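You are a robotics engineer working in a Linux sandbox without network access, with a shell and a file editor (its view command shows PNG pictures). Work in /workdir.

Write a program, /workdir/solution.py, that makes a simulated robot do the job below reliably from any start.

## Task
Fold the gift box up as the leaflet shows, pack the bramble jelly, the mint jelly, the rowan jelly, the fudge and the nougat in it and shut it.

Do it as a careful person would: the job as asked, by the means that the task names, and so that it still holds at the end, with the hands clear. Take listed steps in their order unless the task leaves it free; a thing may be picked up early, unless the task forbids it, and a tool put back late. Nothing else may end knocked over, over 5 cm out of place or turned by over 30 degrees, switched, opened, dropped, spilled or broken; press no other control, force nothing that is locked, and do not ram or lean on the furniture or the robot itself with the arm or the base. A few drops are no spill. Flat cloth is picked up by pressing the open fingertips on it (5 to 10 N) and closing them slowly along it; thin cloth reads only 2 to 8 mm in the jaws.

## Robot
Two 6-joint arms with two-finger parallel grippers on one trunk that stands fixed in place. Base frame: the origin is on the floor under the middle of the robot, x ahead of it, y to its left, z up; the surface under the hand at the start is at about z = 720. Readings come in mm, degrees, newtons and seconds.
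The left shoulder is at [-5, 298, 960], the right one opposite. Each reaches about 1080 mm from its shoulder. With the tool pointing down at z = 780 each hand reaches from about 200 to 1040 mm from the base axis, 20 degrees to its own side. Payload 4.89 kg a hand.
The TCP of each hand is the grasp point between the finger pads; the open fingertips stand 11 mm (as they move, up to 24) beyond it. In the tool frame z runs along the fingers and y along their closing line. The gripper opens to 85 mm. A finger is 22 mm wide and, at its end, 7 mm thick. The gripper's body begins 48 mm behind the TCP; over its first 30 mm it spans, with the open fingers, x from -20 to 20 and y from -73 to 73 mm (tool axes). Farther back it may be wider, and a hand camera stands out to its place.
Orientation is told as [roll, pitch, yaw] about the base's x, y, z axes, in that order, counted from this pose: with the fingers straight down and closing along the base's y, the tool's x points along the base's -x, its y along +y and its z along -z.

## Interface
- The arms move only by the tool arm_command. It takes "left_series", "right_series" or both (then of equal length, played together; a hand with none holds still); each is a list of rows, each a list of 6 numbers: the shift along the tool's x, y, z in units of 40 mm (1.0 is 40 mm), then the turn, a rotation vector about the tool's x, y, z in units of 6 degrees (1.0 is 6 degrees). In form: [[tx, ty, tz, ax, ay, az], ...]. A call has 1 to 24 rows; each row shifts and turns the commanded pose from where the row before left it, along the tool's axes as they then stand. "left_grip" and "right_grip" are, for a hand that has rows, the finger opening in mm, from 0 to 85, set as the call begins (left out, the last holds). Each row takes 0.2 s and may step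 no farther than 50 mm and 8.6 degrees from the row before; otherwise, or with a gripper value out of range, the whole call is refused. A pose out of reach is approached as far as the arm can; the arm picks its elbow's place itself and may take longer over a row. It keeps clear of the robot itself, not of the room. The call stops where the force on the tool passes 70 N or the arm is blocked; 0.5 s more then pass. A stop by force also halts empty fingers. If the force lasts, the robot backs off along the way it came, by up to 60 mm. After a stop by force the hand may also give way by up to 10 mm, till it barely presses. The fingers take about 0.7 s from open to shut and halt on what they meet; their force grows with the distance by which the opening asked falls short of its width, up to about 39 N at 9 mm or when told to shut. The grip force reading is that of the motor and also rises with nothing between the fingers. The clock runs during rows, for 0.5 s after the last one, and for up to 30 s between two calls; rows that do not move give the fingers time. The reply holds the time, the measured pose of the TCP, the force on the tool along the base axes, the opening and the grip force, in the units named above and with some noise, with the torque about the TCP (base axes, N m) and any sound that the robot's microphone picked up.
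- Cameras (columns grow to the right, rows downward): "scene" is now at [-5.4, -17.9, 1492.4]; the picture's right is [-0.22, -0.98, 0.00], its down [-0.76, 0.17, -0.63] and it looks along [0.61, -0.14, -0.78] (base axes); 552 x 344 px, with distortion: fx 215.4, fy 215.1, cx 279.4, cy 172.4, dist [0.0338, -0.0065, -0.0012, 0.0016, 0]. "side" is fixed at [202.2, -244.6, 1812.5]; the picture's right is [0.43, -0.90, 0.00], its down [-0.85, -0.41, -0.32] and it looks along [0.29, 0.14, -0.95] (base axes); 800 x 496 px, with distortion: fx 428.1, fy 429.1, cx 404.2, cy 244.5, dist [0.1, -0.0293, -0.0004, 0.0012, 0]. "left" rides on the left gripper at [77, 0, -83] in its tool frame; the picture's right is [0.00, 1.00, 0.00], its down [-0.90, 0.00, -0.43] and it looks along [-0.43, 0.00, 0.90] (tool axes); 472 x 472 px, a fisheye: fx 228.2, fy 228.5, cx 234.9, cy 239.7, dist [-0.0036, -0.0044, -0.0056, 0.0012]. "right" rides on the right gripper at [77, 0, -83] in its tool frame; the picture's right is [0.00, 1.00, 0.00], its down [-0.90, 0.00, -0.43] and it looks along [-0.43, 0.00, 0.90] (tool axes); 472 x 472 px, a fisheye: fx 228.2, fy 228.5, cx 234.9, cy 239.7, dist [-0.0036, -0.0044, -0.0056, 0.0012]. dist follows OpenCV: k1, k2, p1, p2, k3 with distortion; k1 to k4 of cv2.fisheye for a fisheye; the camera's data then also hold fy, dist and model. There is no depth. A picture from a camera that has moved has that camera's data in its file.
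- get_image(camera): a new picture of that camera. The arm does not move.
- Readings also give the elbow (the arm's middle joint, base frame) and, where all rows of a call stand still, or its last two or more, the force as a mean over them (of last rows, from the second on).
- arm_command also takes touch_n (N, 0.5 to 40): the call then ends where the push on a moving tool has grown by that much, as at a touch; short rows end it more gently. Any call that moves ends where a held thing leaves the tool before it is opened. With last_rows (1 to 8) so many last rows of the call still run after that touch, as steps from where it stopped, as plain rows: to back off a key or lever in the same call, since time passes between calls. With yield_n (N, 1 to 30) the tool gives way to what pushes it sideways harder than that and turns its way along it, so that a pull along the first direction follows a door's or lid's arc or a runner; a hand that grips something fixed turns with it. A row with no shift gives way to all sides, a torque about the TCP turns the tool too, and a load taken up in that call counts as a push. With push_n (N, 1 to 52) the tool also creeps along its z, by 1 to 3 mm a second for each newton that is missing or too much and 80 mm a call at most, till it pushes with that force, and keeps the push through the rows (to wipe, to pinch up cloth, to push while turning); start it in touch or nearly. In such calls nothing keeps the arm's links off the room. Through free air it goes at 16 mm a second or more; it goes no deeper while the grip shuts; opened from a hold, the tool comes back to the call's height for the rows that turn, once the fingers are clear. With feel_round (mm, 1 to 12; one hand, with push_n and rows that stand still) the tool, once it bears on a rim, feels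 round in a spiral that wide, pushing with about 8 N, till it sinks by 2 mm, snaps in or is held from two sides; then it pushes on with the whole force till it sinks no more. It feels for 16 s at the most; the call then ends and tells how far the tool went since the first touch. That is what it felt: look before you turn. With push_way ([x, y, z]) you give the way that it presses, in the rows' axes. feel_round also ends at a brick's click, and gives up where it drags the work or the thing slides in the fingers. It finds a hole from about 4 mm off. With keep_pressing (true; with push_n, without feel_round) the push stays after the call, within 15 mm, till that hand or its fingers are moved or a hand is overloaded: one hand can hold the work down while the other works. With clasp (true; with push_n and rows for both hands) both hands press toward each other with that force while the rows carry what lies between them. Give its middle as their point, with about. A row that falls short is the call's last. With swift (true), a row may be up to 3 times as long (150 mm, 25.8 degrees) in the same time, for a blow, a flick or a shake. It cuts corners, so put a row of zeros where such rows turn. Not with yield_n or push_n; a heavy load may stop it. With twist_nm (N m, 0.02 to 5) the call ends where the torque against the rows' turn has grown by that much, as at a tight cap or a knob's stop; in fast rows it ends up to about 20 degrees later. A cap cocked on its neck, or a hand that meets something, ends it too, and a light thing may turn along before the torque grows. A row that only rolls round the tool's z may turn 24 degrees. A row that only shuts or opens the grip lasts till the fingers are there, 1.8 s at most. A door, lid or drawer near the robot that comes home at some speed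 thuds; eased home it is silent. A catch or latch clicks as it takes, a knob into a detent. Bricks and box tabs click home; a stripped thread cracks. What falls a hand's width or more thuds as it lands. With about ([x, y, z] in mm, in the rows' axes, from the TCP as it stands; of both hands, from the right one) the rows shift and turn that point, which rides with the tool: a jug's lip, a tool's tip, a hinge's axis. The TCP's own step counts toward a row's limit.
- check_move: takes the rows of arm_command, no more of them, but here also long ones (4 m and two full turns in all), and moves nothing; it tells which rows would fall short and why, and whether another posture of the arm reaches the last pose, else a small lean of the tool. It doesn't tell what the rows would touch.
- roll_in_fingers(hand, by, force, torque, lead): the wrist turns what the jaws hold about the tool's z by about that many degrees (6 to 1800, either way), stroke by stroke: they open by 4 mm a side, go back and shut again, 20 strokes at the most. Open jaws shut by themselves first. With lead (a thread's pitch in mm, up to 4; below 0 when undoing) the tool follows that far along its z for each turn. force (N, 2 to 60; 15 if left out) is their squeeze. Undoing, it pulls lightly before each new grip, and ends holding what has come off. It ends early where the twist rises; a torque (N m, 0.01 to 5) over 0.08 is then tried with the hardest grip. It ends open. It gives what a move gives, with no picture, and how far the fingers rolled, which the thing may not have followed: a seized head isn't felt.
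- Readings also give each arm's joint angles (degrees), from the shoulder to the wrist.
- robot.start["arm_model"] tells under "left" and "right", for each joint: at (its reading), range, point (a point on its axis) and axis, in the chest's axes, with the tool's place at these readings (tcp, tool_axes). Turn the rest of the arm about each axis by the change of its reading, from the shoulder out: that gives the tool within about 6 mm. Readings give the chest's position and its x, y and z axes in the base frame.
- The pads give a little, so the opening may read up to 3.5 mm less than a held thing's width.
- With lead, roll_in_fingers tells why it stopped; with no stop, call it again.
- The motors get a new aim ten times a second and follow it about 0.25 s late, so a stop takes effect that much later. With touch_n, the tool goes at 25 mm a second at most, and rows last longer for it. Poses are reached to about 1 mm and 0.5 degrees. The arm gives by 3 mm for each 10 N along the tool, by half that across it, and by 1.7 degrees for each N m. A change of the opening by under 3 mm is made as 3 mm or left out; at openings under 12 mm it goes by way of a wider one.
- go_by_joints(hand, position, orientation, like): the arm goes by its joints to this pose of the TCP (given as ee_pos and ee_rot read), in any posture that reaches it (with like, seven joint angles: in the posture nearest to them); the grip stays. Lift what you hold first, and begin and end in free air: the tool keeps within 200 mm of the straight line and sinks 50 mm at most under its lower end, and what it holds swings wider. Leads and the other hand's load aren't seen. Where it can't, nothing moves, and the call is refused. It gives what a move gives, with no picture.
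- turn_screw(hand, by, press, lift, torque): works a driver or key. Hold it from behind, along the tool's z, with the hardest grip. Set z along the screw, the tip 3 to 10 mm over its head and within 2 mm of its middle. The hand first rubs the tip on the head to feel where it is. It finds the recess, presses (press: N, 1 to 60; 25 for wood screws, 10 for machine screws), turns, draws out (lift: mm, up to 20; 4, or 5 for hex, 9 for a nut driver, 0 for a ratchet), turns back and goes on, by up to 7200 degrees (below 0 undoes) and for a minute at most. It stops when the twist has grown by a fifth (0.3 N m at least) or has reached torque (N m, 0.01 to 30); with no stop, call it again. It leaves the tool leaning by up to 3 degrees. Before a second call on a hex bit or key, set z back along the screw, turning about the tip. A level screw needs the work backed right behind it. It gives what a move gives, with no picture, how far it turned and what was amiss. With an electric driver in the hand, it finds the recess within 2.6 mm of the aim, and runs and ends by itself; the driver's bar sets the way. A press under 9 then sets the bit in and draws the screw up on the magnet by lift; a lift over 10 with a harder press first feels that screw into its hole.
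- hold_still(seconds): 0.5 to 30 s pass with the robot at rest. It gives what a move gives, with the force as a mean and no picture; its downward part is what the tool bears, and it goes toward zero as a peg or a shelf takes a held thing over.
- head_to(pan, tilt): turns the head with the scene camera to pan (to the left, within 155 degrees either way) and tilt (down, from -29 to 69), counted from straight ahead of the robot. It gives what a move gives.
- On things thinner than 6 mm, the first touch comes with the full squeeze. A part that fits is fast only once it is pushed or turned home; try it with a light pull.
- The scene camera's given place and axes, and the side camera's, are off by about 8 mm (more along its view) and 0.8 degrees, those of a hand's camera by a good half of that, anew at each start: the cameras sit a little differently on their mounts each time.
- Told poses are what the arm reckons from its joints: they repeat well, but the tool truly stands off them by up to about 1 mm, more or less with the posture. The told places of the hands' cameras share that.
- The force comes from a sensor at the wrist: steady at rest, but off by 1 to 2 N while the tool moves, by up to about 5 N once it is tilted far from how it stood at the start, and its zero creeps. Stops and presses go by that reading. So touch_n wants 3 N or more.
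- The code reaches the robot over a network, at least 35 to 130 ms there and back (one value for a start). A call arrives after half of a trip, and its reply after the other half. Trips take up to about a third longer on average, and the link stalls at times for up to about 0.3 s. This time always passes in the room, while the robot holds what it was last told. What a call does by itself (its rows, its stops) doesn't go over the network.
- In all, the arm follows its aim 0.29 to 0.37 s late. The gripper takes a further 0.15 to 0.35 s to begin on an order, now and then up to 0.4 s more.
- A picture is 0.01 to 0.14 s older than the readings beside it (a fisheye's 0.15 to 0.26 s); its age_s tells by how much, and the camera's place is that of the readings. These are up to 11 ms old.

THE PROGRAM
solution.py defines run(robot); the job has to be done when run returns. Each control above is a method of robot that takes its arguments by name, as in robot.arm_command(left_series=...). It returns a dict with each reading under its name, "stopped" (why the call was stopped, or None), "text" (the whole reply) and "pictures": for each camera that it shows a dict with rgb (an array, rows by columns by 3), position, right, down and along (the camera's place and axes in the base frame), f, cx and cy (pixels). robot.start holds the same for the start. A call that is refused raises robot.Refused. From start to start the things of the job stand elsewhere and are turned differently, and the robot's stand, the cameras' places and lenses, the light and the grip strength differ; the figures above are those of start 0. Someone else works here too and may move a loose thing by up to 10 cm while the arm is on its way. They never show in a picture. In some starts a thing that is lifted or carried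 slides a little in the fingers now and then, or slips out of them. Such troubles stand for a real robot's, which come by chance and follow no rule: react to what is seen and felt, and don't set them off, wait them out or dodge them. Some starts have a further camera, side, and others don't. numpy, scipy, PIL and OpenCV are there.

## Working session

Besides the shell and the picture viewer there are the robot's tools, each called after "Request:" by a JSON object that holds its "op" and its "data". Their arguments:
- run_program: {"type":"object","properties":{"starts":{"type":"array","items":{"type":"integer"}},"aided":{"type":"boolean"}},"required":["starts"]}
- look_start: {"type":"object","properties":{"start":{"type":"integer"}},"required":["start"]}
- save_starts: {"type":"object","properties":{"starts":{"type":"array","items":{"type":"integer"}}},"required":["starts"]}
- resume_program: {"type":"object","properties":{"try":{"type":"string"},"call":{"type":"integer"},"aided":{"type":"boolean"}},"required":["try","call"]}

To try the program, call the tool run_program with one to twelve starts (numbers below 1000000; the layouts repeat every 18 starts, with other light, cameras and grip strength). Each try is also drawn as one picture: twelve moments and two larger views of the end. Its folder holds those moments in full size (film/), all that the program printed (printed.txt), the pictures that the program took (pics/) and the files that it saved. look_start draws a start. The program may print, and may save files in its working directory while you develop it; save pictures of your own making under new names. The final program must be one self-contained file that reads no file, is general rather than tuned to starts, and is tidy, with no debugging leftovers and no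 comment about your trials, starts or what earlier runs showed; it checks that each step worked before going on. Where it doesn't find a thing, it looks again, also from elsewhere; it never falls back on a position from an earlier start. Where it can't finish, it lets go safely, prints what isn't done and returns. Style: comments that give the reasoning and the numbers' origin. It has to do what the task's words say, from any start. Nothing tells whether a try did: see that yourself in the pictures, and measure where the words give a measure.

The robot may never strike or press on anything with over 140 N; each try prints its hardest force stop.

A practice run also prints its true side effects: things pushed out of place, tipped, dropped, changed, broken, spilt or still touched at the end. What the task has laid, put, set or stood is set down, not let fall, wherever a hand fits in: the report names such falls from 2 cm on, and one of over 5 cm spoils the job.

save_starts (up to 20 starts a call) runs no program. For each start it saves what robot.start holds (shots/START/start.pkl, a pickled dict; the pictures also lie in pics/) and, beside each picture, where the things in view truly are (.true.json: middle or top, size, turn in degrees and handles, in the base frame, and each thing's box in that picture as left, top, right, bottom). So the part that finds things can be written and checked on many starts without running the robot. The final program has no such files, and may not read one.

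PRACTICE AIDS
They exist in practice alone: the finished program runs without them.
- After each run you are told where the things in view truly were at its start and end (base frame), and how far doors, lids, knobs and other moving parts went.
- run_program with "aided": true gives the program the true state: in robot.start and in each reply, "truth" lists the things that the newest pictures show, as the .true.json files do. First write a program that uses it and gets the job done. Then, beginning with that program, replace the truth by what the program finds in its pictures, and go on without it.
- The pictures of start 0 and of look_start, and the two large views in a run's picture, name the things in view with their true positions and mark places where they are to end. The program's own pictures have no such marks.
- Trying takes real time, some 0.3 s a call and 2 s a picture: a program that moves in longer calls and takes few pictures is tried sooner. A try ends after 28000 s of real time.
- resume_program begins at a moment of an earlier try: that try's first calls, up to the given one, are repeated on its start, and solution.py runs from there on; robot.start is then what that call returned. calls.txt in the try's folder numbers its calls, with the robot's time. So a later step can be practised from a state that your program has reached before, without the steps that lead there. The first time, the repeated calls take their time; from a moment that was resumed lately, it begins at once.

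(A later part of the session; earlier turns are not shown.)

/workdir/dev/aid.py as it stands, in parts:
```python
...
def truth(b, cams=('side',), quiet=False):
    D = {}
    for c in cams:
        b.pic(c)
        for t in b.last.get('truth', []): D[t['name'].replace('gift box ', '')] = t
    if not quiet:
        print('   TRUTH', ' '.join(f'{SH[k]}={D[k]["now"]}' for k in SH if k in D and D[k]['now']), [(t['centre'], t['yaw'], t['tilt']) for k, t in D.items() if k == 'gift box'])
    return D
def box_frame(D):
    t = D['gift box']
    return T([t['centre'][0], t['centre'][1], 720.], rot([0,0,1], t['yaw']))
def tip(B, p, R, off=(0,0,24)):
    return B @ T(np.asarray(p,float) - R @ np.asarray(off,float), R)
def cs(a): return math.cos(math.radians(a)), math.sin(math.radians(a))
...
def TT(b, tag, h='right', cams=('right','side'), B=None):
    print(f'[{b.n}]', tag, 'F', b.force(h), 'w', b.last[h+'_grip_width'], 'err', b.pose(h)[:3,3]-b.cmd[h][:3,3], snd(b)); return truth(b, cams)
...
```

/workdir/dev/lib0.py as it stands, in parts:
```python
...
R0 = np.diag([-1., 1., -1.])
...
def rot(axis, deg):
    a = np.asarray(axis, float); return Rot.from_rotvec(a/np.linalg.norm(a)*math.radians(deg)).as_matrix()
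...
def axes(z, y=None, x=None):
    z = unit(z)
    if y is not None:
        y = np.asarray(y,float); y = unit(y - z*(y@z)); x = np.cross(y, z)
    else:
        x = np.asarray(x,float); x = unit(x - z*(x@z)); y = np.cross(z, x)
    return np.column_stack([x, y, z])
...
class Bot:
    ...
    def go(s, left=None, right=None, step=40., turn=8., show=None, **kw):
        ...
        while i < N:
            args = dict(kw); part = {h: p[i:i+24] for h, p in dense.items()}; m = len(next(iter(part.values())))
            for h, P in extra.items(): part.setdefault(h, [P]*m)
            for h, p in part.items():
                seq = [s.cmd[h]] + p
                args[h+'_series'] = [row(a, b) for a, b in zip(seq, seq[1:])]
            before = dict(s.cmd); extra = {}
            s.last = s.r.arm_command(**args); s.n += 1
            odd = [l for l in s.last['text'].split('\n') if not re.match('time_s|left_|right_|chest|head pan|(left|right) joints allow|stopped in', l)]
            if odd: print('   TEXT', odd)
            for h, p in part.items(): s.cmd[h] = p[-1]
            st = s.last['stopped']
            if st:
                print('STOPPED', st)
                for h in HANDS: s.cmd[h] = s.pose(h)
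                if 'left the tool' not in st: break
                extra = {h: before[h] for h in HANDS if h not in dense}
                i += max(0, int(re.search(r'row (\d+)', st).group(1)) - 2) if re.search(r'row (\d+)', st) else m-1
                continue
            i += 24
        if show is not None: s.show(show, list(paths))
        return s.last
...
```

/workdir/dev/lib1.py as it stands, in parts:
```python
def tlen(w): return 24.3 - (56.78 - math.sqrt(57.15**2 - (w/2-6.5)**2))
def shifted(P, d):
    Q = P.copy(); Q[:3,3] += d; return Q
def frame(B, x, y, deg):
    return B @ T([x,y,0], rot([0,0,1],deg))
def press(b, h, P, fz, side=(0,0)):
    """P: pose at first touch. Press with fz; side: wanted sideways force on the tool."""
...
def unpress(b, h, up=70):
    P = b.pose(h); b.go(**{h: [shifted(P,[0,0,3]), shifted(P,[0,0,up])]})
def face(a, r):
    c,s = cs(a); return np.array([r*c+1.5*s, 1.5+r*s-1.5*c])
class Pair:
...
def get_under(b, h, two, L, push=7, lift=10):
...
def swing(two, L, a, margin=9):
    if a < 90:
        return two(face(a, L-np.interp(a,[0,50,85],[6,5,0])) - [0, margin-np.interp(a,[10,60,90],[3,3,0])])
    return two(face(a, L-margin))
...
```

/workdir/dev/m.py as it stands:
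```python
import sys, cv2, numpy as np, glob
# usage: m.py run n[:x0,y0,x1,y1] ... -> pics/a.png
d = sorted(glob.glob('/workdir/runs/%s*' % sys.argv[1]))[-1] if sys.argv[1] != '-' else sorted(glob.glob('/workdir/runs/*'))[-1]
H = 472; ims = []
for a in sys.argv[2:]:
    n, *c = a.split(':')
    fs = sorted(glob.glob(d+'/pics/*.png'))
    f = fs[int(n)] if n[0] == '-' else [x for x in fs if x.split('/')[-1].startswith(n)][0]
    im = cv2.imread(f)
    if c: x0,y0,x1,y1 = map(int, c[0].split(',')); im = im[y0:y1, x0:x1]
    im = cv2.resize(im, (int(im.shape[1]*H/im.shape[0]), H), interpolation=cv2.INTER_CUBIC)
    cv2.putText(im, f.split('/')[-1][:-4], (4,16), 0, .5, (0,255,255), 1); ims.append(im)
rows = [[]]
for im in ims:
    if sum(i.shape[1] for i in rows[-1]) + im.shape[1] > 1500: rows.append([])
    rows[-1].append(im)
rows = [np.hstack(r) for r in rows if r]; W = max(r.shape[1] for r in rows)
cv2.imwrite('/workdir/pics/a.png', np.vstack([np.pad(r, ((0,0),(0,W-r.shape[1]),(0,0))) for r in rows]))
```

Request:
{"op": "resume_program", "data": {"try": "024_start13", "call": 192, "aided": true}}

```text
start 13: the program ran to its end; ended at 315 s after 25 calls; force stops 0; side effects: none; picture: runs/025_start13/film.png
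truly, at the start (base frame, mm): gift box middle [712.0, -84.0, 721.0], turned -2.0 degrees; bramble jelly middle [566.0, -392.0, 741.0], turned 47.0 degrees; gift box inside top [712.0, -83.0, 723.0], turned -2.0 degrees; mint jelly middle [852.0, -454.0, 741.0], turned -39.0 degrees; rowan jelly middle [759.0, -348.0, 741.0], turned 115.0 degrees; fudge middle [606.0, 310.0, 732.0], turned -125.0 degrees; nougat middle [900.0, 342.0, 732.0], turned 74.0 degrees; gift box left lid wing middle [608.0, 142.0, 721.0], turned to 0.0 degrees (shut 90.0, open 0.0); gift box left back ear middle [594.0, 31.0, 721.0], turned to 0.0 degrees (shut 90.0, open 0.0); gift box lid middle [720.0, 135.0, 721.0], turned to 0.0 degrees (shut 90.0, open 0.0); gift box back wall middle [716.0, 28.0, 721.0], turned to -0.0 degrees (shut 90.0, open 0.0); gift box left side middle [590.0, -80.0, 721.0], turned to 0.0 degrees (shut 90.0, open 0.0); gift box left front ear middle [586.0, -193.0, 721.0], turned to -0.0 degrees (shut 90.0, open 0.0); gift box inner wall middle [706.0, -254.0, 721.0], turned to -0.0 degrees (shut 90.0, open 0.0); gift box lid flap middle [723.0, 237.0, 721.0], turned to 0.0 degrees (shut 90.0, open 0.0); gift box wall top middle [707.0, -226.0, 721.0], turned to -0.0 degrees (shut 90.0, open 0.0)
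truly, at the end (base frame, mm): gift box middle [715.0, -84.0, 722.0], turned -2.0 degrees; bramble jelly middle [566.0, -392.0, 741.0], turned 47.0 degrees; gift box inside top [716.0, -82.0, 723.0], turned -2.0 degrees; mint jelly middle [852.0, -454.0, 741.0], turned -39.0 degrees; rowan jelly middle [694.0, -328.0, 741.0], turned 108.0 degrees; fudge middle [606.0, 310.0, 732.0], turned -125.0 degrees; nougat middle [900.0, 342.0, 732.0], turned 74.0 degrees; gift box wall top middle [712.0, -167.0, 773.0], turned to 87.2 degrees (shut 90.0, open 0.0); gift box inner wall middle [713.0, -163.0, 748.0], turned to 92.0 degrees (shut 90.0, open 0.0); gift box front wall middle [712.0, -170.0, 747.0], turned to 89.4 degrees (shut 90.0, open 0.0); gift box left side middle [619.0, -80.0, 747.0], turned to 89.1 degrees (shut 90.0, open 0.0); gift box left back ear middle [650.0, 6.0, 747.0], turned to 82.4 degrees (shut 90.0, open 0.0); gift box right back ear middle [787.0, 1.0, 747.0], turned to 81.9 degrees (shut 90.0, open 0.0); gift box back wall middle [720.0, 29.0, 722.0], turned to -0.0 degrees (shut 90.0, open 0.0); gift box lid middle [723.0, 135.0, 721.0], turned to 0.0 degrees (shut 90.0, open 0.0); gift box right side middle [812.0, -87.0, 747.0], turned to 89.1 degrees (shut 90.0, open 0.0)
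truly, parts that move: gift box left lid wing turns from 90 (shut) to 0 (open) degrees: 0 at the start, 0 to 0 on the way, 0 at the end; gift box left back ear turns from 90 (shut) to 0 (open) degrees: 0 at the start, 0 to 82.5 on the way, 82.4 at the end; gift box lid turns from 90 (shut) to 0 (open) degrees: 0 at the start, 0 to 0 on the way, 0 at the end; gift box back wall turns from 90 (shut) to 0 (open) degrees: -0 at the start, -0 to -0 on the way, -0 at the end; gift box left side turns from 90 (shut) to 0 (open) degrees: 0 at the start, 0 to 90.1 on the way, 89.1 at the end; gift box left front ear turns from 90 (shut) to 0 (open) degrees: -0 at the start, -0 to 117.8 on the way, 89.6 at the end; gift box inner wall turns from 90 (shut) to 0 (open) degrees: -0 at the start, -0 to 108.7 on the way, 92 at the end; gift box lid flap turns from 90 (shut) to 0 (open) degrees: 0 at the start, 0 to 0 on the way, 0 at the end
```

```bash
cd /workdir; d=$(ls -d runs/* | tail -1); echo $d; sed 's/LBE=[0-9.]* //; s/RBE=[0-9.]* //' $d/log.txt; tail -1 $d/calls.txt; python3 dev/m.py - -3 -1
```

```text
runs/025_start13
   TRUTH LS=88.4 LFE=89.6 RFE=89.6 FW=89.8 WT=71.6 IW=107.2 [([716.0, -84.0, 722.0], -2.0, 0)]
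[4] -3 F [-1.9 -0.7  4.2] w 0.0 err [-0.5 -0.6  2. ] []
   TRUTH LS=88.4 RS=88.4 LFE=89.6 RFE=89.6 FW=89.8 WT=71.9 IW=106.9 [([716.0, -84.0, 722.0], -2.0, 0)]
[7] -7 F [0.8 0.1 9.1] w 0.0 err [-0.  -0.1  5.1] []
   TRUTH LS=88.7 RS=88.7 LFE=89.6 RFE=89.6 FW=89.7 WT=79.3 IW=99.8 [([716.0, -84.0, 722.0], -2.0, 0)]
   TEXT ['heard: click, click']
[10] -11 F [ 1.2 -0.4 15.8] w 0.0 err [0.7 0.  8.8] ['heard: click, click']
   TRUTH LS=88.8 RS=88.8 LFE=89.7 RFE=89.7 FW=89.8 WT=80.3 IW=98.8 [([716.0, -84.0, 722.0], -2.0, 0)]
[13] -15 F [-0.8  0.2 23.3] w 0.0 err [ 1.7  0.7 12.6] []
   TRUTH LS=88.9 RS=88.9 LFE=90.5 RFE=90.5 FW=90.5 WT=84.0 IW=95.2 [([716.0, -84.0, 722.0], -2.0, 0)]
[16] -19 F [ 0.3  0.4 29.8] w 0.0 err [ 2.4  0.7 16.2] []
   TRUTH LS=89.1 RS=89.1 LFE=90.2 RFE=90.2 FW=90.3 WT=87.0 IW=92.2 [([716.0, -84.0, 722.0], -2.0, 0)]
[19] up F [-0.7  0.1 -0.4] w 0.0 err [-0.4 -0.4  0.4] []
   TRUTH LS=89.1 RS=89.1 LFE=89.6 FW=89.4 WT=87.2 IW=92.0 [([715.0, -84.0, 722.0], -2.0, 0)]
left hand would fall short: row 1 (row 1: joint 3 at its end (1 is at the shoulder); short by 86.0 mm and 32.0 degrees; no clear posture reaches the last pose from here)
217 315.0 s check_move
```

View /workdir/pics/a.png

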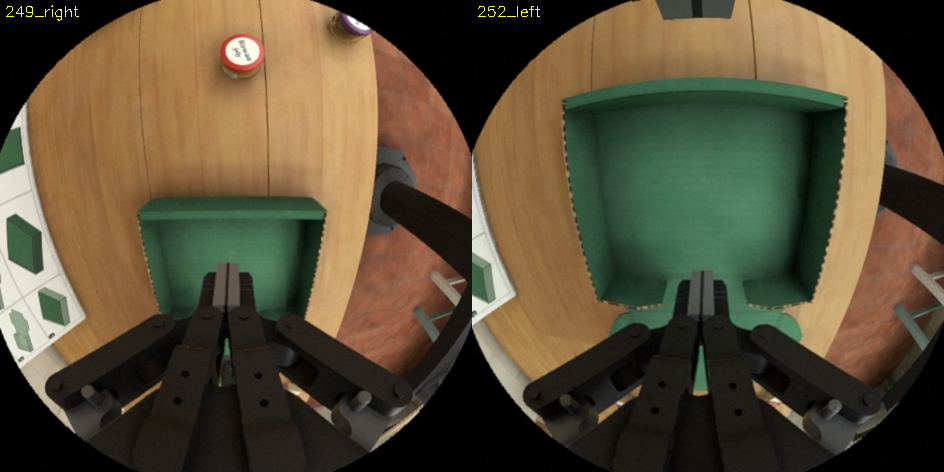

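```bash
cd /workdir
cat >> dev/lib1.py <<'EOF'
def fold2(b, h, two, L, amax, dwell=8, push=7):
    get_under(b, h, two, L, push)
    b.go(**{h: [swing(two,L,a) for a in np.r_[16:50:3, 50:101:5]]})
    b.go(**{h: [two(face(a,L-7)) for a in np.linspace(100,amax,12)]}, **{h+'_grip':0})
    TT(b,'max',h,(h,))
    b.r.hold_still(seconds=dwell)
    b.go(**{h: [two(face(a,L-7)) for a in np.linspace(amax,65,12)]})
    b.go(**{h: shifted(b.cmd[h],[0,0,60])}); TT(b,'rest',h,(h,))
EOF
cat > dev/e11.py <<'EOF'
def run(robot):
    b = Bot(robot)
    b.go(right=shifted(b.cmd['right'],[0,0,80]))
    B = box_frame(truth(b,('right',)))
    b.go(left=tip(B,[-100,330,150],R0), right=tip(B,[0,100,150],R0))
    RR = rot([1,0,0], 25) @ R0
    press(b,'right',tip(B,[0,175,3+1.5],RR),25)
    fold2(b,'left',Pair(frame(B,-91.6,240,180),44),41,150)
    B = box_frame(truth(b,('right','side')))
    fold2(b,'left',Pair(frame(B,91.6,240,0),44,False),41,150)
    B = box_frame(truth(b,('right','side')))
    fold2(b,'left',Pair(frame(B,0,300.8,90),50),42,155)
    unpress(b,'right',120); b.go(left=tip(B,[0,330,150],R0), right=tip(B,[0,100,150],R0)); truth(b,('left','right','side'))
EOF
cat dev/lib0.py dev/aid.py dev/lib1.py dev/e11.py > solution.py
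```

```text
(no output)
```

Request:
{"op": "resume_program", "data": {"try": "025_start13", "call": 217, "aided": true}}

```text
start 13: the program ran to its end; ended at 436 s after 58 calls; force stops 0; side effects: none; picture: runs/026_start13/film.png
truly, at the start (base frame, mm): gift box middle [712.0, -84.0, 721.0], turned -2.0 degrees; bramble jelly middle [566.0, -392.0, 741.0], turned 47.0 degrees; gift box inside top [712.0, -83.0, 723.0], turned -2.0 degrees; mint jelly middle [852.0, -454.0, 741.0], turned -39.0 degrees; rowan jelly middle [759.0, -348.0, 741.0], turned 115.0 degrees; fudge middle [606.0, 310.0, 732.0], turned -125.0 degrees; nougat middle [900.0, 342.0, 732.0], turned 74.0 degrees; gift box left lid wing middle [608.0, 142.0, 721.0], turned to 0.0 degrees (shut 90.0, open 0.0); gift box left back ear middle [594.0, 31.0, 721.0], turned to 0.0 degrees (shut 90.0, open 0.0); gift box lid middle [720.0, 135.0, 721.0], turned to 0.0 degrees (shut 90.0, open 0.0); gift box back wall middle [716.0, 28.0, 721.0], turned to -0.0 degrees (shut 90.0, open 0.0); gift box left side middle [590.0, -80.0, 721.0], turned to 0.0 degrees (shut 90.0, open 0.0); gift box left front ear middle [586.0, -193.0, 721.0], turned to -0.0 degrees (shut 90.0, open 0.0); gift box inner wall middle [706.0, -254.0, 721.0], turned to -0.0 degrees (shut 90.0, open 0.0); gift box lid flap middle [723.0, 237.0, 721.0], turned to 0.0 degrees (shut 90.0, open 0.0); gift box wall top middle [707.0, -226.0, 721.0], turned to -0.0 degrees (shut 90.0, open 0.0)
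truly, at the end (base frame, mm): gift box middle [716.0, -87.0, 722.0], turned -2.0 degrees; bramble jelly middle [566.0, -392.0, 741.0], turned 47.0 degrees; gift box inside top [716.0, -85.0, 723.0], turned -2.0 degrees; mint jelly middle [852.0, -454.0, 741.0], turned -39.0 degrees; rowan jelly middle [694.0, -328.0, 741.0], turned 108.0 degrees; fudge middle [606.0, 310.0, 732.0], turned -125.0 degrees; nougat middle [900.0, 342.0, 732.0], turned 74.0 degrees; gift box lid flap middle [725.0, 213.0, 743.0], turned to 92.1 degrees (shut 90.0, open 0.0); gift box left back ear middle [650.0, 2.0, 747.0], turned to 82.4 degrees (shut 90.0, open 0.0); gift box right back ear middle [787.0, -2.0, 747.0], turned to 81.9 degrees (shut 90.0, open 0.0); gift box back wall middle [720.0, 26.0, 722.0], turned to -0.0 degrees (shut 90.0, open 0.0); gift box left side middle [619.0, -84.0, 747.0], turned to 89.1 degrees (shut 90.0, open 0.0); gift box right side middle [813.0, -90.0, 747.0], turned to 89.0 degrees (shut 90.0, open 0.0); gift box lid middle [723.0, 133.0, 721.0], turned to 0.0 degrees (shut 90.0, open 0.0); gift box left lid wing middle [630.0, 139.0, 741.0], turned to 85.8 degrees (shut 90.0, open 0.0); gift box right lid wing middle [816.0, 133.0, 741.0], turned to 85.8 degrees (shut 90.0, open 0.0)
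truly, parts that move: gift box left lid wing turns from 90 (shut) to 0 (open) degrees: 0 at the start, 0 to 144.8 on the way, 85.8 at the end; gift box left back ear turns from 90 (shut) to 0 (open) degrees: 0 at the start, 0 to 82.4 on the way, 82.4 at the end; gift box lid turns from 90 (shut) to 0 (open) degrees: 0 at the start, 0 to 0.1 on the way, 0 at the end; gift box back wall turns from 90 (shut) to 0 (open) degrees: -0 at the start, -0 to -0 on the way, -0 at the end; gift box left side turns from 90 (shut) to 0 (open) degrees: 0 at the start, 0 to 89.1 on the way, 89.1 at the end; gift box left front ear turns from 90 (shut) to 0 (open) degrees: -0 at the start, -0 to 90.5 on the way, 89.6 at the end; gift box inner wall turns from 90 (shut) to 0 (open) degrees: -0 at the start, -0 to 107.2 on the way, 92 at the end; gift box lid flap turns from 90 (shut) to 0 (open) degrees: 0 at the start, 0 to 154.8 on the way, 92.1 at the end
```

```bash
cd /workdir; d=$(ls -d runs/* | tail -1); echo $d; sed -E 's/(LBE|RBE|LFE|RFE|LS|RS)=[0-9.]* //g' $d/log.txt; tail -1 $d/calls.txt; python3 dev/m.py - -3 -2 -1:200,150,560,400
```

```text
runs/026_start13
   TRUTH FW=89.4 WT=87.2 IW=92.0 [([715.0, -84.0, 722.0], -2.0, 0)]
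press right [-0.4  0.4 23.5]
table [0.  0.  4.6]
push [-15.4   4.1   8.8]
over [-14.5   3.    0.9]
both [-7.   1.9 -2.2]
[15] max F [-1.9 -0.1  4.6] w 0.0 err [ 0.2 -1.   2.1] []
   TRUTH LW=144.3 RW=0.1 [([715.0, -85.0, 722.0], -3.0, 0)]
STOPPED stopped in row 7 (left hand): the held thing left the tool; the commanded pose is now the measured one
[19] rest F [ 0.   0.2 -1. ] w 0.0 err [ 0.1 -0.4  0.4] []
   TRUTH LW=85.8 RW=0.1 [([715.0, -85.0, 722.0], -3.0, 0)]
   TRUTH LW=85.8 RW=0.1 [([715.0, -85.0, 722.0], -3.0, 0)]
table [ 0.  -0.5  3.4]
push [16.6 -1.3  0.6]
over [14.8  1.5 -2.2]
both [10.7  2.2 -2.4]
[30] max F [ 1.  -1.2  5. ] w 0.0 err [ 1.  -0.1  2.7] []
   TRUTH LW=85.8 RW=143.8 [([714.0, -84.0, 722.0], -2.0, 0)]
STOPPED stopped in row 7 (left hand): the held thing left the tool; the commanded pose is now the measured one
[34] rest F [-0.4 -0.1 -0.4] w 0.0 err [-0.7 -0.3  0.1] []
   TRUTH LW=85.8 RW=85.8 [([714.0, -84.0, 722.0], -2.0, 0)]
   TRUTH LW=85.8 RW=85.8 [([714.0, -84.0, 722.0], -2.0, 0)]
table [ 0.4 -0.3  3. ]
push [ 2.6 15.5  2.9]
over [ 2.3 15.2 -2.3]
both [-0.5 11.  -2. ]
[45] max F [0.4 1.9 2.6] w 0.0 err [-0.3 -0.2  2. ] []
   TRUTH LW=85.8 RW=85.8 FL=154.0 [([716.0, -87.0, 722.0], -2.0, 0)]
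STOPPED stopped in row 10 (left hand): the held thing left the tool; the commanded pose is now the measured one
[49] rest F [-0.3 -0.5 -0.4] w 0.0 err [-0.9  0.3  0.7] []
   TRUTH LW=85.8 RW=85.8 FL=92.1 [([716.0, -87.0, 722.0], -2.0, 0)]
   TRUTH LW=85.8 RW=85.8 FL=92.1 [([716.0, -87.0, 722.0], -2.0, 0)]
275 435.7 s get_image
```

View /workdir/pics/a.png

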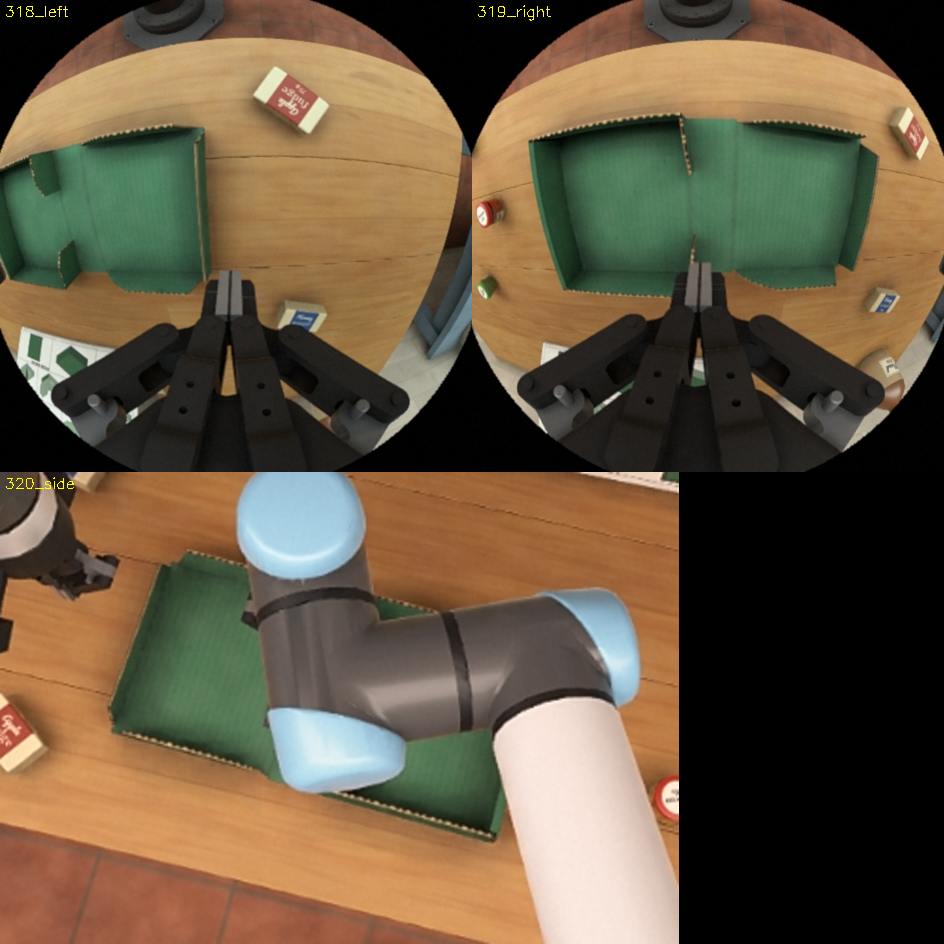

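```bash
cd /workdir; cat > dev/e12.py <<'EOF'
def lidpt(t1, tot, r): return 50.9*np.array(cs(t1)) + face(tot, r)
def run(robot):
    b = Bot(robot)
    B = box_frame(truth(b,('right',)))
    Rv = rot([0,0,1],90) @ rot([0,1,0],10) @ R0
    press(b,'right',tip(B,[0,0,3+1.5],Rv),25)
    H = frame(B,0,86.7,90); two = Pair(H,50); L=215.6
    g = lambda *p, **k: b.go(left=list(p), **k)
    get_under(b,'left',two,L,6); TT(b,'under','left',('left','side'))
    g(*[swing(two,L-1,a,12) for a in np.r_[4:30:1.5]]); TT(b,'30','left',('side',))
    g(*[swing(two,L-2,a,14) for a in np.r_[30:101:3]]); TT(b,'100','left',('side',))
    b.r.hold_still(seconds=8)
    g(*[swing(two,L-2,a,14) for a in np.r_[95:44:-5]], two((190,130)), two((230,150))); TT(b,'rest','left',('left','side'))
    unpress(b,'right',90)
    B = box_frame(truth(b,('right',))); H = frame(B,0,86.7,90)
    press(b,'right',tip(B,[0,-83,54],Rv),15)
    Rl = axes([0,0,-1], x=[1,0,0])
    def at(t1,tot,r=150):
        c = lidpt(t1,tot,r); return tip(H,[c[0],0,c[1]],Rl,(-11,0,24.3))
    g(at(45,45), left_grip=0)
    g(*[at(a,a+np.interp(a,[50,90],[0,12])) for a in np.r_[45:91:5]], *[at(90,a) for a in np.r_[105:136:5]]); TT(b,135,'left',('right','side'))
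    unpress(b,'right',8); b.go(right=tip(B,[0,-150,70],Rv))
    for a in (150,158,163,168,173,177,180,183):
        g(at(90,a), step=5); TT(b,a,'left',('right','side'))
    b.r.hold_still(seconds=8)
    g(shifted(b.cmd['left'],[0,0,60]), step=5); TT(b,'off','left',('left','right','side'))
EOF
cat dev/lib0.py dev/aid.py dev/lib1.py dev/e12.py > solution.py
```

```text
(no output)
```

Request:
{"op": "resume_program", "data": {"try": "026_start13", "call": 275, "aided": true}}

```text
start 13: the program ran to its end; ended at 520 s after 62 calls; force stops 0; side effects: none; picture: runs/027_start13/film.png
truly, at the start (base frame, mm): gift box middle [712.0, -84.0, 721.0], turned -2.0 degrees; bramble jelly middle [566.0, -392.0, 741.0], turned 47.0 degrees; gift box inside top [712.0, -83.0, 723.0], turned -2.0 degrees; mint jelly middle [852.0, -454.0, 741.0], turned -39.0 degrees; rowan jelly middle [759.0, -348.0, 741.0], turned 115.0 degrees; fudge middle [606.0, 310.0, 732.0], turned -125.0 degrees; nougat middle [900.0, 342.0, 732.0], turned 74.0 degrees; gift box left lid wing middle [608.0, 142.0, 721.0], turned to 0.0 degrees (shut 90.0, open 0.0); gift box left back ear middle [594.0, 31.0, 721.0], turned to 0.0 degrees (shut 90.0, open 0.0); gift box lid middle [720.0, 135.0, 721.0], turned to 0.0 degrees (shut 90.0, open 0.0); gift box back wall middle [716.0, 28.0, 721.0], turned to -0.0 degrees (shut 90.0, open 0.0); gift box left side middle [590.0, -80.0, 721.0], turned to 0.0 degrees (shut 90.0, open 0.0); gift box left front ear middle [586.0, -193.0, 721.0], turned to -0.0 degrees (shut 90.0, open 0.0); gift box inner wall middle [706.0, -254.0, 721.0], turned to -0.0 degrees (shut 90.0, open 0.0); gift box lid flap middle [723.0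, 237.0, 721.0], turned to 0.0 degrees (shut 90.0, open 0.0); gift box wall top middle [707.0, -226.0, 721.0], turned to -0.0 degrees (shut 90.0, open 0.0)
truly, at the end (base frame, mm): gift box middle [716.0, -89.0, 721.0], turned -2.0 degrees; bramble jelly middle [566.0, -392.0, 741.0], turned 47.0 degrees; gift box inside top [716.0, -87.0, 723.0], turned -2.0 degrees; mint jelly middle [852.0, -454.0, 741.0], turned -39.0 degrees; rowan jelly middle [694.0, -328.0, 741.0], turned 108.0 degrees; nougat middle [900.0, 342.0, 732.0], turned 74.0 degrees; gift box wall top middle [714.0, -172.0, 773.0], turned to 87.1 degrees (shut 90.0, open 0.0); gift box front wall middle [713.0, -175.0, 747.0], turned to 89.4 degrees (shut 90.0, open 0.0); gift box inner wall middle [714.0, -168.0, 748.0], turned to 92.1 degrees (shut 90.0, open 0.0); gift box left back ear middle [650.0, 1.0, 747.0], turned to 82.5 degrees (shut 90.0, open 0.0); gift box right back ear middle [788.0, -4.0, 747.0], turned to 82.0 degrees (shut 90.0, open 0.0); gift box left side middle [619.0, -85.0, 747.0], turned to 89.1 degrees (shut 90.0, open 0.0); gift box right side middle [813.0, -92.0, 747.0], turned to 89.1 degrees (shut 90.0, open 0.0); gift box back wall middle [720.0, 24.0, 723.0], turned to 3.8 degrees (shut 90.0, open 0.0); gift box lid middle [723.0, 128.0, 746.0], turned to 11.1 degrees (shut 90.0, open 0.0); gift box left lid wing middle [630.0, 129.0, 766.0], turned to 85.8 degrees (shut 90.0, open 0.0)
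truly, parts that move: gift box left lid wing turns from 90 (shut) to 0 (open) degrees: 0 at the start, 0 to 144.8 on the way, 85.8 at the end; gift box left back ear turns from 90 (shut) to 0 (open) degrees: 0 at the start, 0 to 82.5 on the way, 82.5 at the end; gift box lid turns from 90 (shut) to 0 (open) degrees: 0 at the start, 0 to 17.9 on the way, 11.1 at the end; gift box back wall turns from 90 (shut) to 0 (open) degrees: -0 at the start, -0 to 3.8 on the way, 3.8 at the end; gift box left side turns from 90 (shut) to 0 (open) degrees: 0 at the start, 0 to 89.1 on the way, 89.1 at the end; gift box left front ear turns from 90 (shut) to 0 (open) degrees: -0 at the start, -0 to 89.6 on the way, 89.6 at the end; gift box inner wall turns from 90 (shut) to 0 (open) degrees: -0 at the start, -0 to 92.1 on the way, 92.1 at the end; gift box lid flap turns from 90 (shut) to 0 (open) degrees: 0 at the start, 0 to 154.8 on the way, 92.1 at the end
```

```bash
cd /workdir; d=$(ls -d runs/* | tail -1); echo $d; sed -E 's/(LFE|RFE|LS|RS|FW|WT|IW)=[0-9.]* //g' $d/log.txt; tail -1 $d/calls.txt; python3 dev/m.py - -3 -2 -1:200,150,560,400
```

```text
runs/027_start13
   TRUTH LBE=82.4 RBE=81.9 LW=85.8 RW=85.8 FL=92.1 [([716.0, -87.0, 722.0], -2.0, 0)]
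press right [-3.3 -2.6 26.4]
table [-1.   0.5  2.5]
push [ 0.1 12.3  3.1]
over [ 0.5 13.7 -0.6]
both [-3.1  9.3 -0.2]
[12] under F [-2.6  9.1  0.2] w 50.3 err [-1.2  3.5 -0.1] []
   TRUTH LBE=82.4 RBE=81.9 LID=3.5 FL=99.8 [([716.0, -88.0, 721.0], -2.0, 0)]
[15] 30 F [1.4 3.4 0.3] w 50.0 err [-0.6  1.4  0.6] []
   TRUTH LBE=82.4 RBE=81.9 LID=17.9 FL=93.1 [([717.0, -88.0, 721.0], -2.0, 0)]
   TEXT ['left hand out of reach, approached as far as the arm can: row 18 (row 18: the arm would meet the other arm; short by 7.0 mm and 0.0 degrees)']
[17] 100 F [ 0.1  0.1 -0.5] w 50.0 err [ 2.4 71.5 -0.5] []
   TRUTH LBE=82.5 RBE=82.0 BW=3.8 [([717.0, -88.0, 721.0], -2.0, 0)]
[19] rest F [-0.2 -0.4 -0.1] w 50.0 err [ 2.4 71.7 -0.7] []
   TRUTH LBE=82.5 RBE=82.0 BW=3.8 [([717.0, -88.0, 721.0], -2.0, 0)]
   TRUTH LBE=82.5 RBE=82.0 BW=3.8 FL=92.1 [([716.0, -88.0, 721.0], -2.0, 0)]
press right [-0.9 -0.9 14. ]
[28] 135 F [-0.2  0.   0.5] w 0.0 err [ 3.  72.1  0.3] []
   TRUTH LBE=82.5 RBE=82.0 BW=3.8 LID=11.0 [([716.0, -88.0, 721.0], -2.0, 0)]
[33] 150 F [-0.1  0.5  0. ] w 0.0 err [ 2.8 72.5 -0.3] []
   TRUTH LBE=82.5 RBE=82.0 BW=3.8 LID=11.1 [([716.0, -89.0, 721.0], -2.0, 0)]
[36] 158 F [ 0.1 -0.3  0.2] w 0.0 err [ 2.6 72.2 -0.1] []
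   TRUTH LBE=82.5 RBE=82.0 BW=3.8 LID=11.1 [([716.0, -89.0, 721.0], -2.0, 0)]
[39] 163 F [-0.2 -0.6  0. ] w 0.0 err [ 2.7 72.  -0.2] []
   TRUTH LBE=82.5 RBE=82.0 BW=3.8 LID=11.1 [([716.0, -89.0, 721.0], -2.0, 0)]
[42] 168 F [ 0.1 -0.4  0.2] w 0.0 err [ 3.  73.1  0. ] []
   TRUTH LBE=82.5 RBE=82.0 BW=3.8 LID=11.1 [([716.0, -89.0, 721.0], -2.0, 0)]
[45] 173 F [-0.3  0.3  0.1] w 0.0 err [ 2.6 72.1 -0.6] []
   TRUTH LBE=82.5 RBE=82.0 BW=3.8 LID=11.1 [([716.0, -89.0, 721.0], -2.0, 0)]
[48] 177 F [-0.2 -0.3  0.5] w 0.0 err [ 2.6 72.5 -0.6] []
   TRUTH LBE=82.5 RBE=82.0 BW=3.8 LID=11.1 [([716.0, -89.0, 721.0], -2.0, 0)]
[51] 180 F [-0.1  0.6 -0.2] w 0.0 err [ 2.5 72.7 -0.3] []
   TRUTH LBE=82.5 RBE=82.0 BW=3.8 LID=11.1 [([716.0, -89.0, 721.0], -2.0, 0)]
[54] 183 F [ 0.  -0.1  0.9] w 0.0 err [ 2.7 72.6 -0.2] []
   TRUTH LBE=82.5 RBE=82.0 BW=3.8 LID=11.1 [([716.0, -89.0, 721.0], -2.0, 0)]
[57] off F [ 0.  -0.2 -0.2] w 0.0 err [ 2.5 72.6 -0.2] []
   TRUTH LBE=82.5 RBE=82.0 BW=3.8 LID=11.1 [([716.0, -89.0, 721.0], -2.0, 0)]
337 520.3 s get_image
```

View /workdir/pics/a.png

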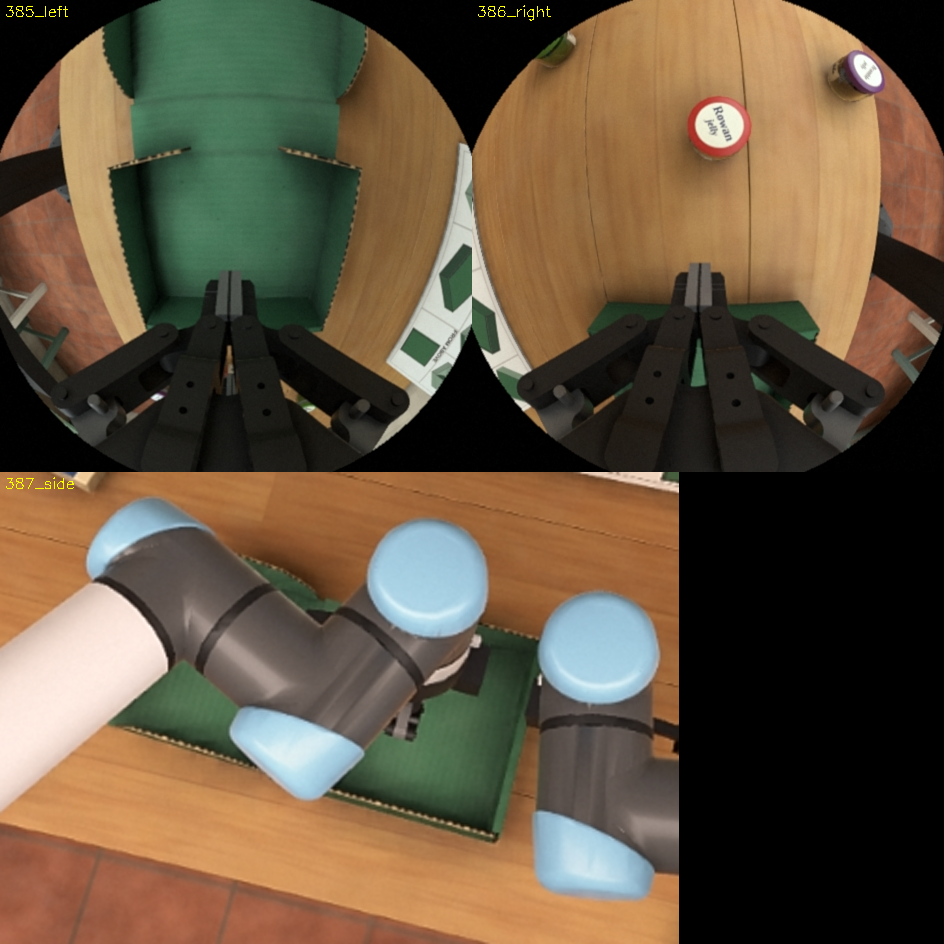

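```bash
cd /workdir; python3 - <<'EOF'
s=open('dev/lib0.py').read()
s=s.replace("            st = s.last['stopped']\n","            st = s.last['stopped']\n            if 'out of reach' in s.last['text']: raise RuntimeError(s.last['text'][-300:])\n")
open('dev/lib0.py','w').write(s)
s=open('dev/e12.py').read()
i=s.index("    H = frame(B,0,86.7,90); two"); j=s.index("    unpress(b,'right',90)")
s=s[:i]+'''    H = frame(B,0,86.7,90); two = Pair(H,50,False); L=215.6
    g = lambda *p, **k: b.go(left=list(p), **k)
    def ramp(c, lean, up, w=50):
        co, si = cs(lean); R = axes([-si,0,-co], x=[-co,0,si])
        return tip(H,[c[0],0,c[1]],R,(11,0,tlen(w)-up))
    get_under(b,'left',two,L,6); TT(b,'under','left',('left','side'))
    g(ramp((L-6,10),0,8), ramp((L-6,14),20,10), ramp((L-5,22),40,12), ramp((L-5,26),40,20), step=3, turn=4); TT(b,'ramp','left',('side',))
    g(*[ramp(face(a,L-3),40,20) for a in np.r_[9:41:3]]); TT(b,'40','left',('side',))
    g(*[ramp(face(a,L-3-np.interp(a,[45,60],[0,22])),40,np.interp(a,[45,60],[20,0])) for a in np.r_[42:100:4]]); TT(b,'100','left',('side',))
    b.r.hold_still(seconds=8)
    g(*[ramp(face(a,L-25),40,0) for a in np.r_[95:39:-5]], ramp((220,130),40,0)); TT(b,'rest','left',('left','side'))
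'''+s[j:]
s=s.replace("Rl = axes([0,0,-1], x=[1,0,0])\n","")
s=s.replace("""        def at(t1,tot,r=150):
        c = lidpt(t1,tot,r); return tip(H,[c[0],0,c[1]],Rl,(-11,0,24.3))""","""    def at(t1,tot,r=145):
        return ramp(lidpt(t1,tot,r),np.interp(tot,[100,170],[40,15]),0,0)""").replace("[0,0,3+1.5],Rv","[0,0,3+1.5],Rv")
s=s.replace("c = lidpt(t1,tot,r); return tip(H,[c[0],0,c[1]],Rl,(-11,0,24.3))","return ramp(lidpt(t1,tot,r),np.interp(tot,[100,170],[40,15]),0,0)")
open('dev/e12.py','w').write(s)
EOF
python3 -m py_compile dev/e12.py && cat dev/lib0.py dev/aid.py dev/lib1.py dev/e12.py > solution.py
```

```text
(no output)
```

Request:
{"op": "resume_program", "data": {"try": "026_start13", "call": 275, "aided": true}}

```text
start 13: the program crashed; ended at 492 s after 31 calls; force stops 1, the hardest at 88 N; side effects: gift box roll is still touched; picture: runs/028_start13/film.png
truly, at the start (base frame, mm): gift box middle [712.0, -84.0, 721.0], turned -2.0 degrees; bramble jelly middle [566.0, -392.0, 741.0], turned 47.0 degrees; gift box inside top [712.0, -83.0, 723.0], turned -2.0 degrees; mint jelly middle [852.0, -454.0, 741.0], turned -39.0 degrees; rowan jelly middle [759.0, -348.0, 741.0], turned 115.0 degrees; fudge middle [606.0, 310.0, 732.0], turned -125.0 degrees; nougat middle [900.0, 342.0, 732.0], turned 74.0 degrees; gift box left lid wing middle [608.0, 142.0, 721.0], turned to 0.0 degrees (shut 90.0, open 0.0); gift box left back ear middle [594.0, 31.0, 721.0], turned to 0.0 degrees (shut 90.0, open 0.0); gift box lid middle [720.0, 135.0, 721.0], turned to 0.0 degrees (shut 90.0, open 0.0); gift box back wall middle [716.0, 28.0, 721.0], turned to -0.0 degrees (shut 90.0, open 0.0); gift box left side middle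 [590.0, -80.0, 721.0], turned to 0.0 degrees (shut 90.0, open 0.0); gift box left front ear middle [586.0, -193.0, 721.0], turned to -0.0 degrees (shut 90.0, open 0.0); gift box inner wall middle [706.0, -254.0, 721.0], turned to -0.0 degrees (shut 90.0, open 0.0); gift box lid flap middle [723.0, 237.0, 721.0], turned to 0.0 degrees (shut 90.0, open 0.0); gift box wall top middle [707.0, -226.0, 721.0], turned to -0.0 degrees (shut 90.0, open 0.0)
truly, at the end (base frame, mm): gift box middle [723.0, -135.0, 721.0], turned 0.0 degrees; bramble jelly middle [566.0, -392.0, 741.0], turned 47.0 degrees; gift box inside top [723.0, -133.0, 723.0], turned 0.0 degrees; mint jelly middle [852.0, -454.0, 741.0], turned -39.0 degrees; rowan jelly middle [694.0, -328.0, 741.0], turned 108.0 degrees; fudge middle [606.0, 310.0, 732.0], turned -125.0 degrees; nougat middle [900.0, 342.0, 732.0], turned 74.0 degrees; gift box wall top middle [724.0, -218.0, 773.0], turned to 87.2 degrees (shut 90.0, open 0.0); gift box inner wall middle [724.0, -214.0, 748.0], turned to 92.0 degrees (shut 90.0, open 0.0); gift box front wall middle [724.0, -221.0, 747.0], turned to 89.9 degrees (shut 90.0, open 0.0); gift box left front ear middle [656.0, -218.0, 747.0], turned to 90.1 degrees (shut 90.0, open 0.0); gift box right front ear middle [791.0, -217.0, 747.0], turned to 90.1 degrees (shut 90.0, open 0.0); gift box left side middle [626.0, -135.0, 747.0], turned to 89.1 degrees (shut 90.0, open 0.0); gift box right side middle [820.0, -134.0, 747.0], turned to 89.1 degrees (shut 90.0, open 0.0); gift box left back ear middle [654.0, -48.0, 747.0], turned to 83.3 degrees (shut 90.0, open 0.0); gift box right back ear middle [791.0, -48.0, 747.0], turned to 83.3 degrees (shut 90.0, open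 0.0)
truly, parts that move: gift box left lid wing turns from 90 (shut) to 0 (open) degrees: 0 at the start, 0 to 85.8 on the way, 85.8 at the end; gift box left back ear turns from 90 (shut) to 0 (open) degrees: 0 at the start, 0 to 88.6 on the way, 83.3 at the end; gift box lid turns from 90 (shut) to 0 (open) degrees: 0 at the start, -0.3 to 15.7 on the way, 0.5 at the end; gift box back wall turns from 90 (shut) to 0 (open) degrees: -0 at the start, -0 to 77 on the way, 30.2 at the end; gift box left side turns from 90 (shut) to 0 (open) degrees: 0 at the start, 0 to 89.1 on the way, 89.1 at the end; gift box left front ear turns from 90 (shut) to 0 (open) degrees: -0 at the start, -0 to 90.1 on the way, 90.1 at the end; gift box inner wall turns from 90 (shut) to 0 (open) degrees: -0 at the start, -0 to 92.1 on the way, 92 at the end; gift box lid flap turns from 90 (shut) to 0 (open) degrees: 0 at the start, 0 to 124.7 on the way, 124.7 at the end
Traceback (most recent call last):
  File "solution.py", line 210, in run
    g(*[at(a,a+np.interp(a,[50,90],[0,12])) for a in np.r_[45:91:5]], *[at(90,a) for a in np.r_[105:136:5]]); TT(b,135,'left',('right','side'))
    ~^^^^^^^^^^^^^^^^^^^^^^^^^^^^^^^^^^^^^^^^^^^^^^^^^^^^^^^^^^^^^^^^^^^^^^^^^^^^^^^^^^^^^^^^^^^^^^^^^^^^^^^
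  File "solution.py", line 194, in <lambda>
    g = lambda *p, **k: b.go(left=list(p), **k)
                        ~~~~^^^^^^^^^^^^^^^^^^^
  File "solution.py", line 57, in go
    if 'out of reach' in s.last['text']: raise RuntimeError(s.last['text'][-300:])
                                         ^^^^^^^^^^^^^^^^^^^^^^^^^^^^^^^^^^^^^^^^^
RuntimeError: 76.9]
left joints allow a turn about the tool's z of: [0.0, -60.0]
chest position: [-0.6, 0.2, 960.1]
chest axes: [[1.0, -0.0001, 0.0004], [0.0001, 1.0, -0.0001], [-0.0004, 0.0001, 1.0]]
head pan, tilt: [0.9, 37.9]
hardest press of base, trunk or arm so far: 68 N
stops so far: 1, the hardest at 88 N
```

```bash
cd /workdir; d=$(ls -d runs/* | tail -1); echo $d; sed -E 's/(LFE|RFE|LS|RS|FW|WT|IW)=[0-9.]* //g' $d/log.txt; tail -1 $d/calls.txt; python3 dev/m.py - -3 -2 -1:200,150,560,400
```

```text
runs/028_start13
   TRUTH LBE=82.4 RBE=81.9 LW=85.8 RW=85.8 FL=92.1 [([716.0, -87.0, 722.0], -2.0, 0)]
press right [-3.3 -2.6 26.4]
table [-0.7  0.1  2.7]
push [ 0.9 12.5  2.8]
over [ 0.  15.3  0.4]
both [-1.5  9.6  0.1]
[12] under F [-1.3  9.3  0.3] w 50.3 err [-1.2  3.5 -0.3] []
   TRUTH LBE=82.4 LID=3.4 FL=99.9 [([717.0, -88.0, 721.0], -2.0, 0)]
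[15] ramp F [-1.1  8.2  7.7] w 50.7 err [0.1 3.1 3.4] []
   TRUTH LBE=82.4 LID=4.0 FL=92.1 [([717.0, -88.0, 721.0], -2.0, 0)]
[17] 40 F [-0.3  3.3  0.6] w 50.0 err [-0.3  0.6 -0.1] []
   TRUTH LBE=82.5 BW=26.6 LID=15.7 FL=92.1 [([717.0, -88.0, 721.0], -2.0, 0)]
   TEXT ['the right wrist leant on something, up to 72 N', 'hardest press of base, trunk or arm so far: 68 N', 'stops so far: 1, the hardest at 88 N']
STOPPED stopped in row 15 (left hand): the force on the tool passed its limit at 88 N (the readings are from after the stop); the commanded pose is now the measured one
[19] 100 F [-1.7  8.9  1.5] w 50.7 err [0. 0. 0.] []
   TRUTH LBE=88.5 RBE=88.5 BW=76.1 LID=1.4 FL=100.0 [([722.0, -116.0, 722.0], -1.0, 0)]
   TEXT ['the right wrist leant on something, up to 36 N', 'hardest press of base, trunk or arm so far: 68 N', 'stops so far: 1, the hardest at 88 N']
[21] rest F [-0.7  1.4  1.4] w 50.0 err [ 0.2 -1.7 -2.6] []
   TRUTH LBE=83.3 RBE=83.3 BW=30.2 FL=92.4 [([723.0, -135.0, 721.0], 0.0, 0)]
   TEXT ['hardest press of base, trunk or arm so far: 68 N', 'stops so far: 1, the hardest at 88 N']
   TRUTH LBE=83.3 RBE=83.3 BW=30.2 FL=92.4 [([723.0, -135.0, 721.0], 0.0, 0)]
   TEXT ['hardest press of base, trunk or arm so far: 68 N', 'stops so far: 1, the hardest at 88 N']
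   TEXT ['hardest press of base, trunk or arm so far: 68 N', 'stops so far: 1, the hardest at 88 N']
   TEXT ['hardest press of base, trunk or arm so far: 68 N', 'stops so far: 1, the hardest at 88 N']
press right [-2.1 -0.6 15.9]
   TEXT ['hardest press of base, trunk or arm so far: 68 N', 'stops so far: 1, the hardest at 88 N']
   TEXT ['left hand out of reach, approached as far as the arm can: row 15 (row 15: the arm would meet the other arm; short by 10.0 mm and 1.0 degrees)', 'hardest press of base, trunk or arm so far: 68 N', 'stops so far: 1, the hardest at 88 N']
306 492.4 s arm_command
```

```bash
cd /workdir; sed -i "s/Rv = rot(\[0,0,1\],90) @ rot(\[0,1,0\],10) @ R0/Rv = rot([0,0,1],90) @ rot([0,1,0],-20) @ R0/; s/tip(B,\[0,0,3+1.5\],Rv),25/tip(B,[0,-35,3],Rv,(11,0,24)),25/; s/tip(B,\[0,-83,54\],Rv),15/tip(B,[0,-83,54],Rv,(11,0,24)),15/" dev/e12.py
sed -i "s/joints allow|stopped in'/joints allow|stopped in|hardest press|stops so far'/" dev/lib0.py
cat dev/lib0.py dev/aid.py dev/lib1.py dev/e12.py > solution.py
```

```text
(no output)
```

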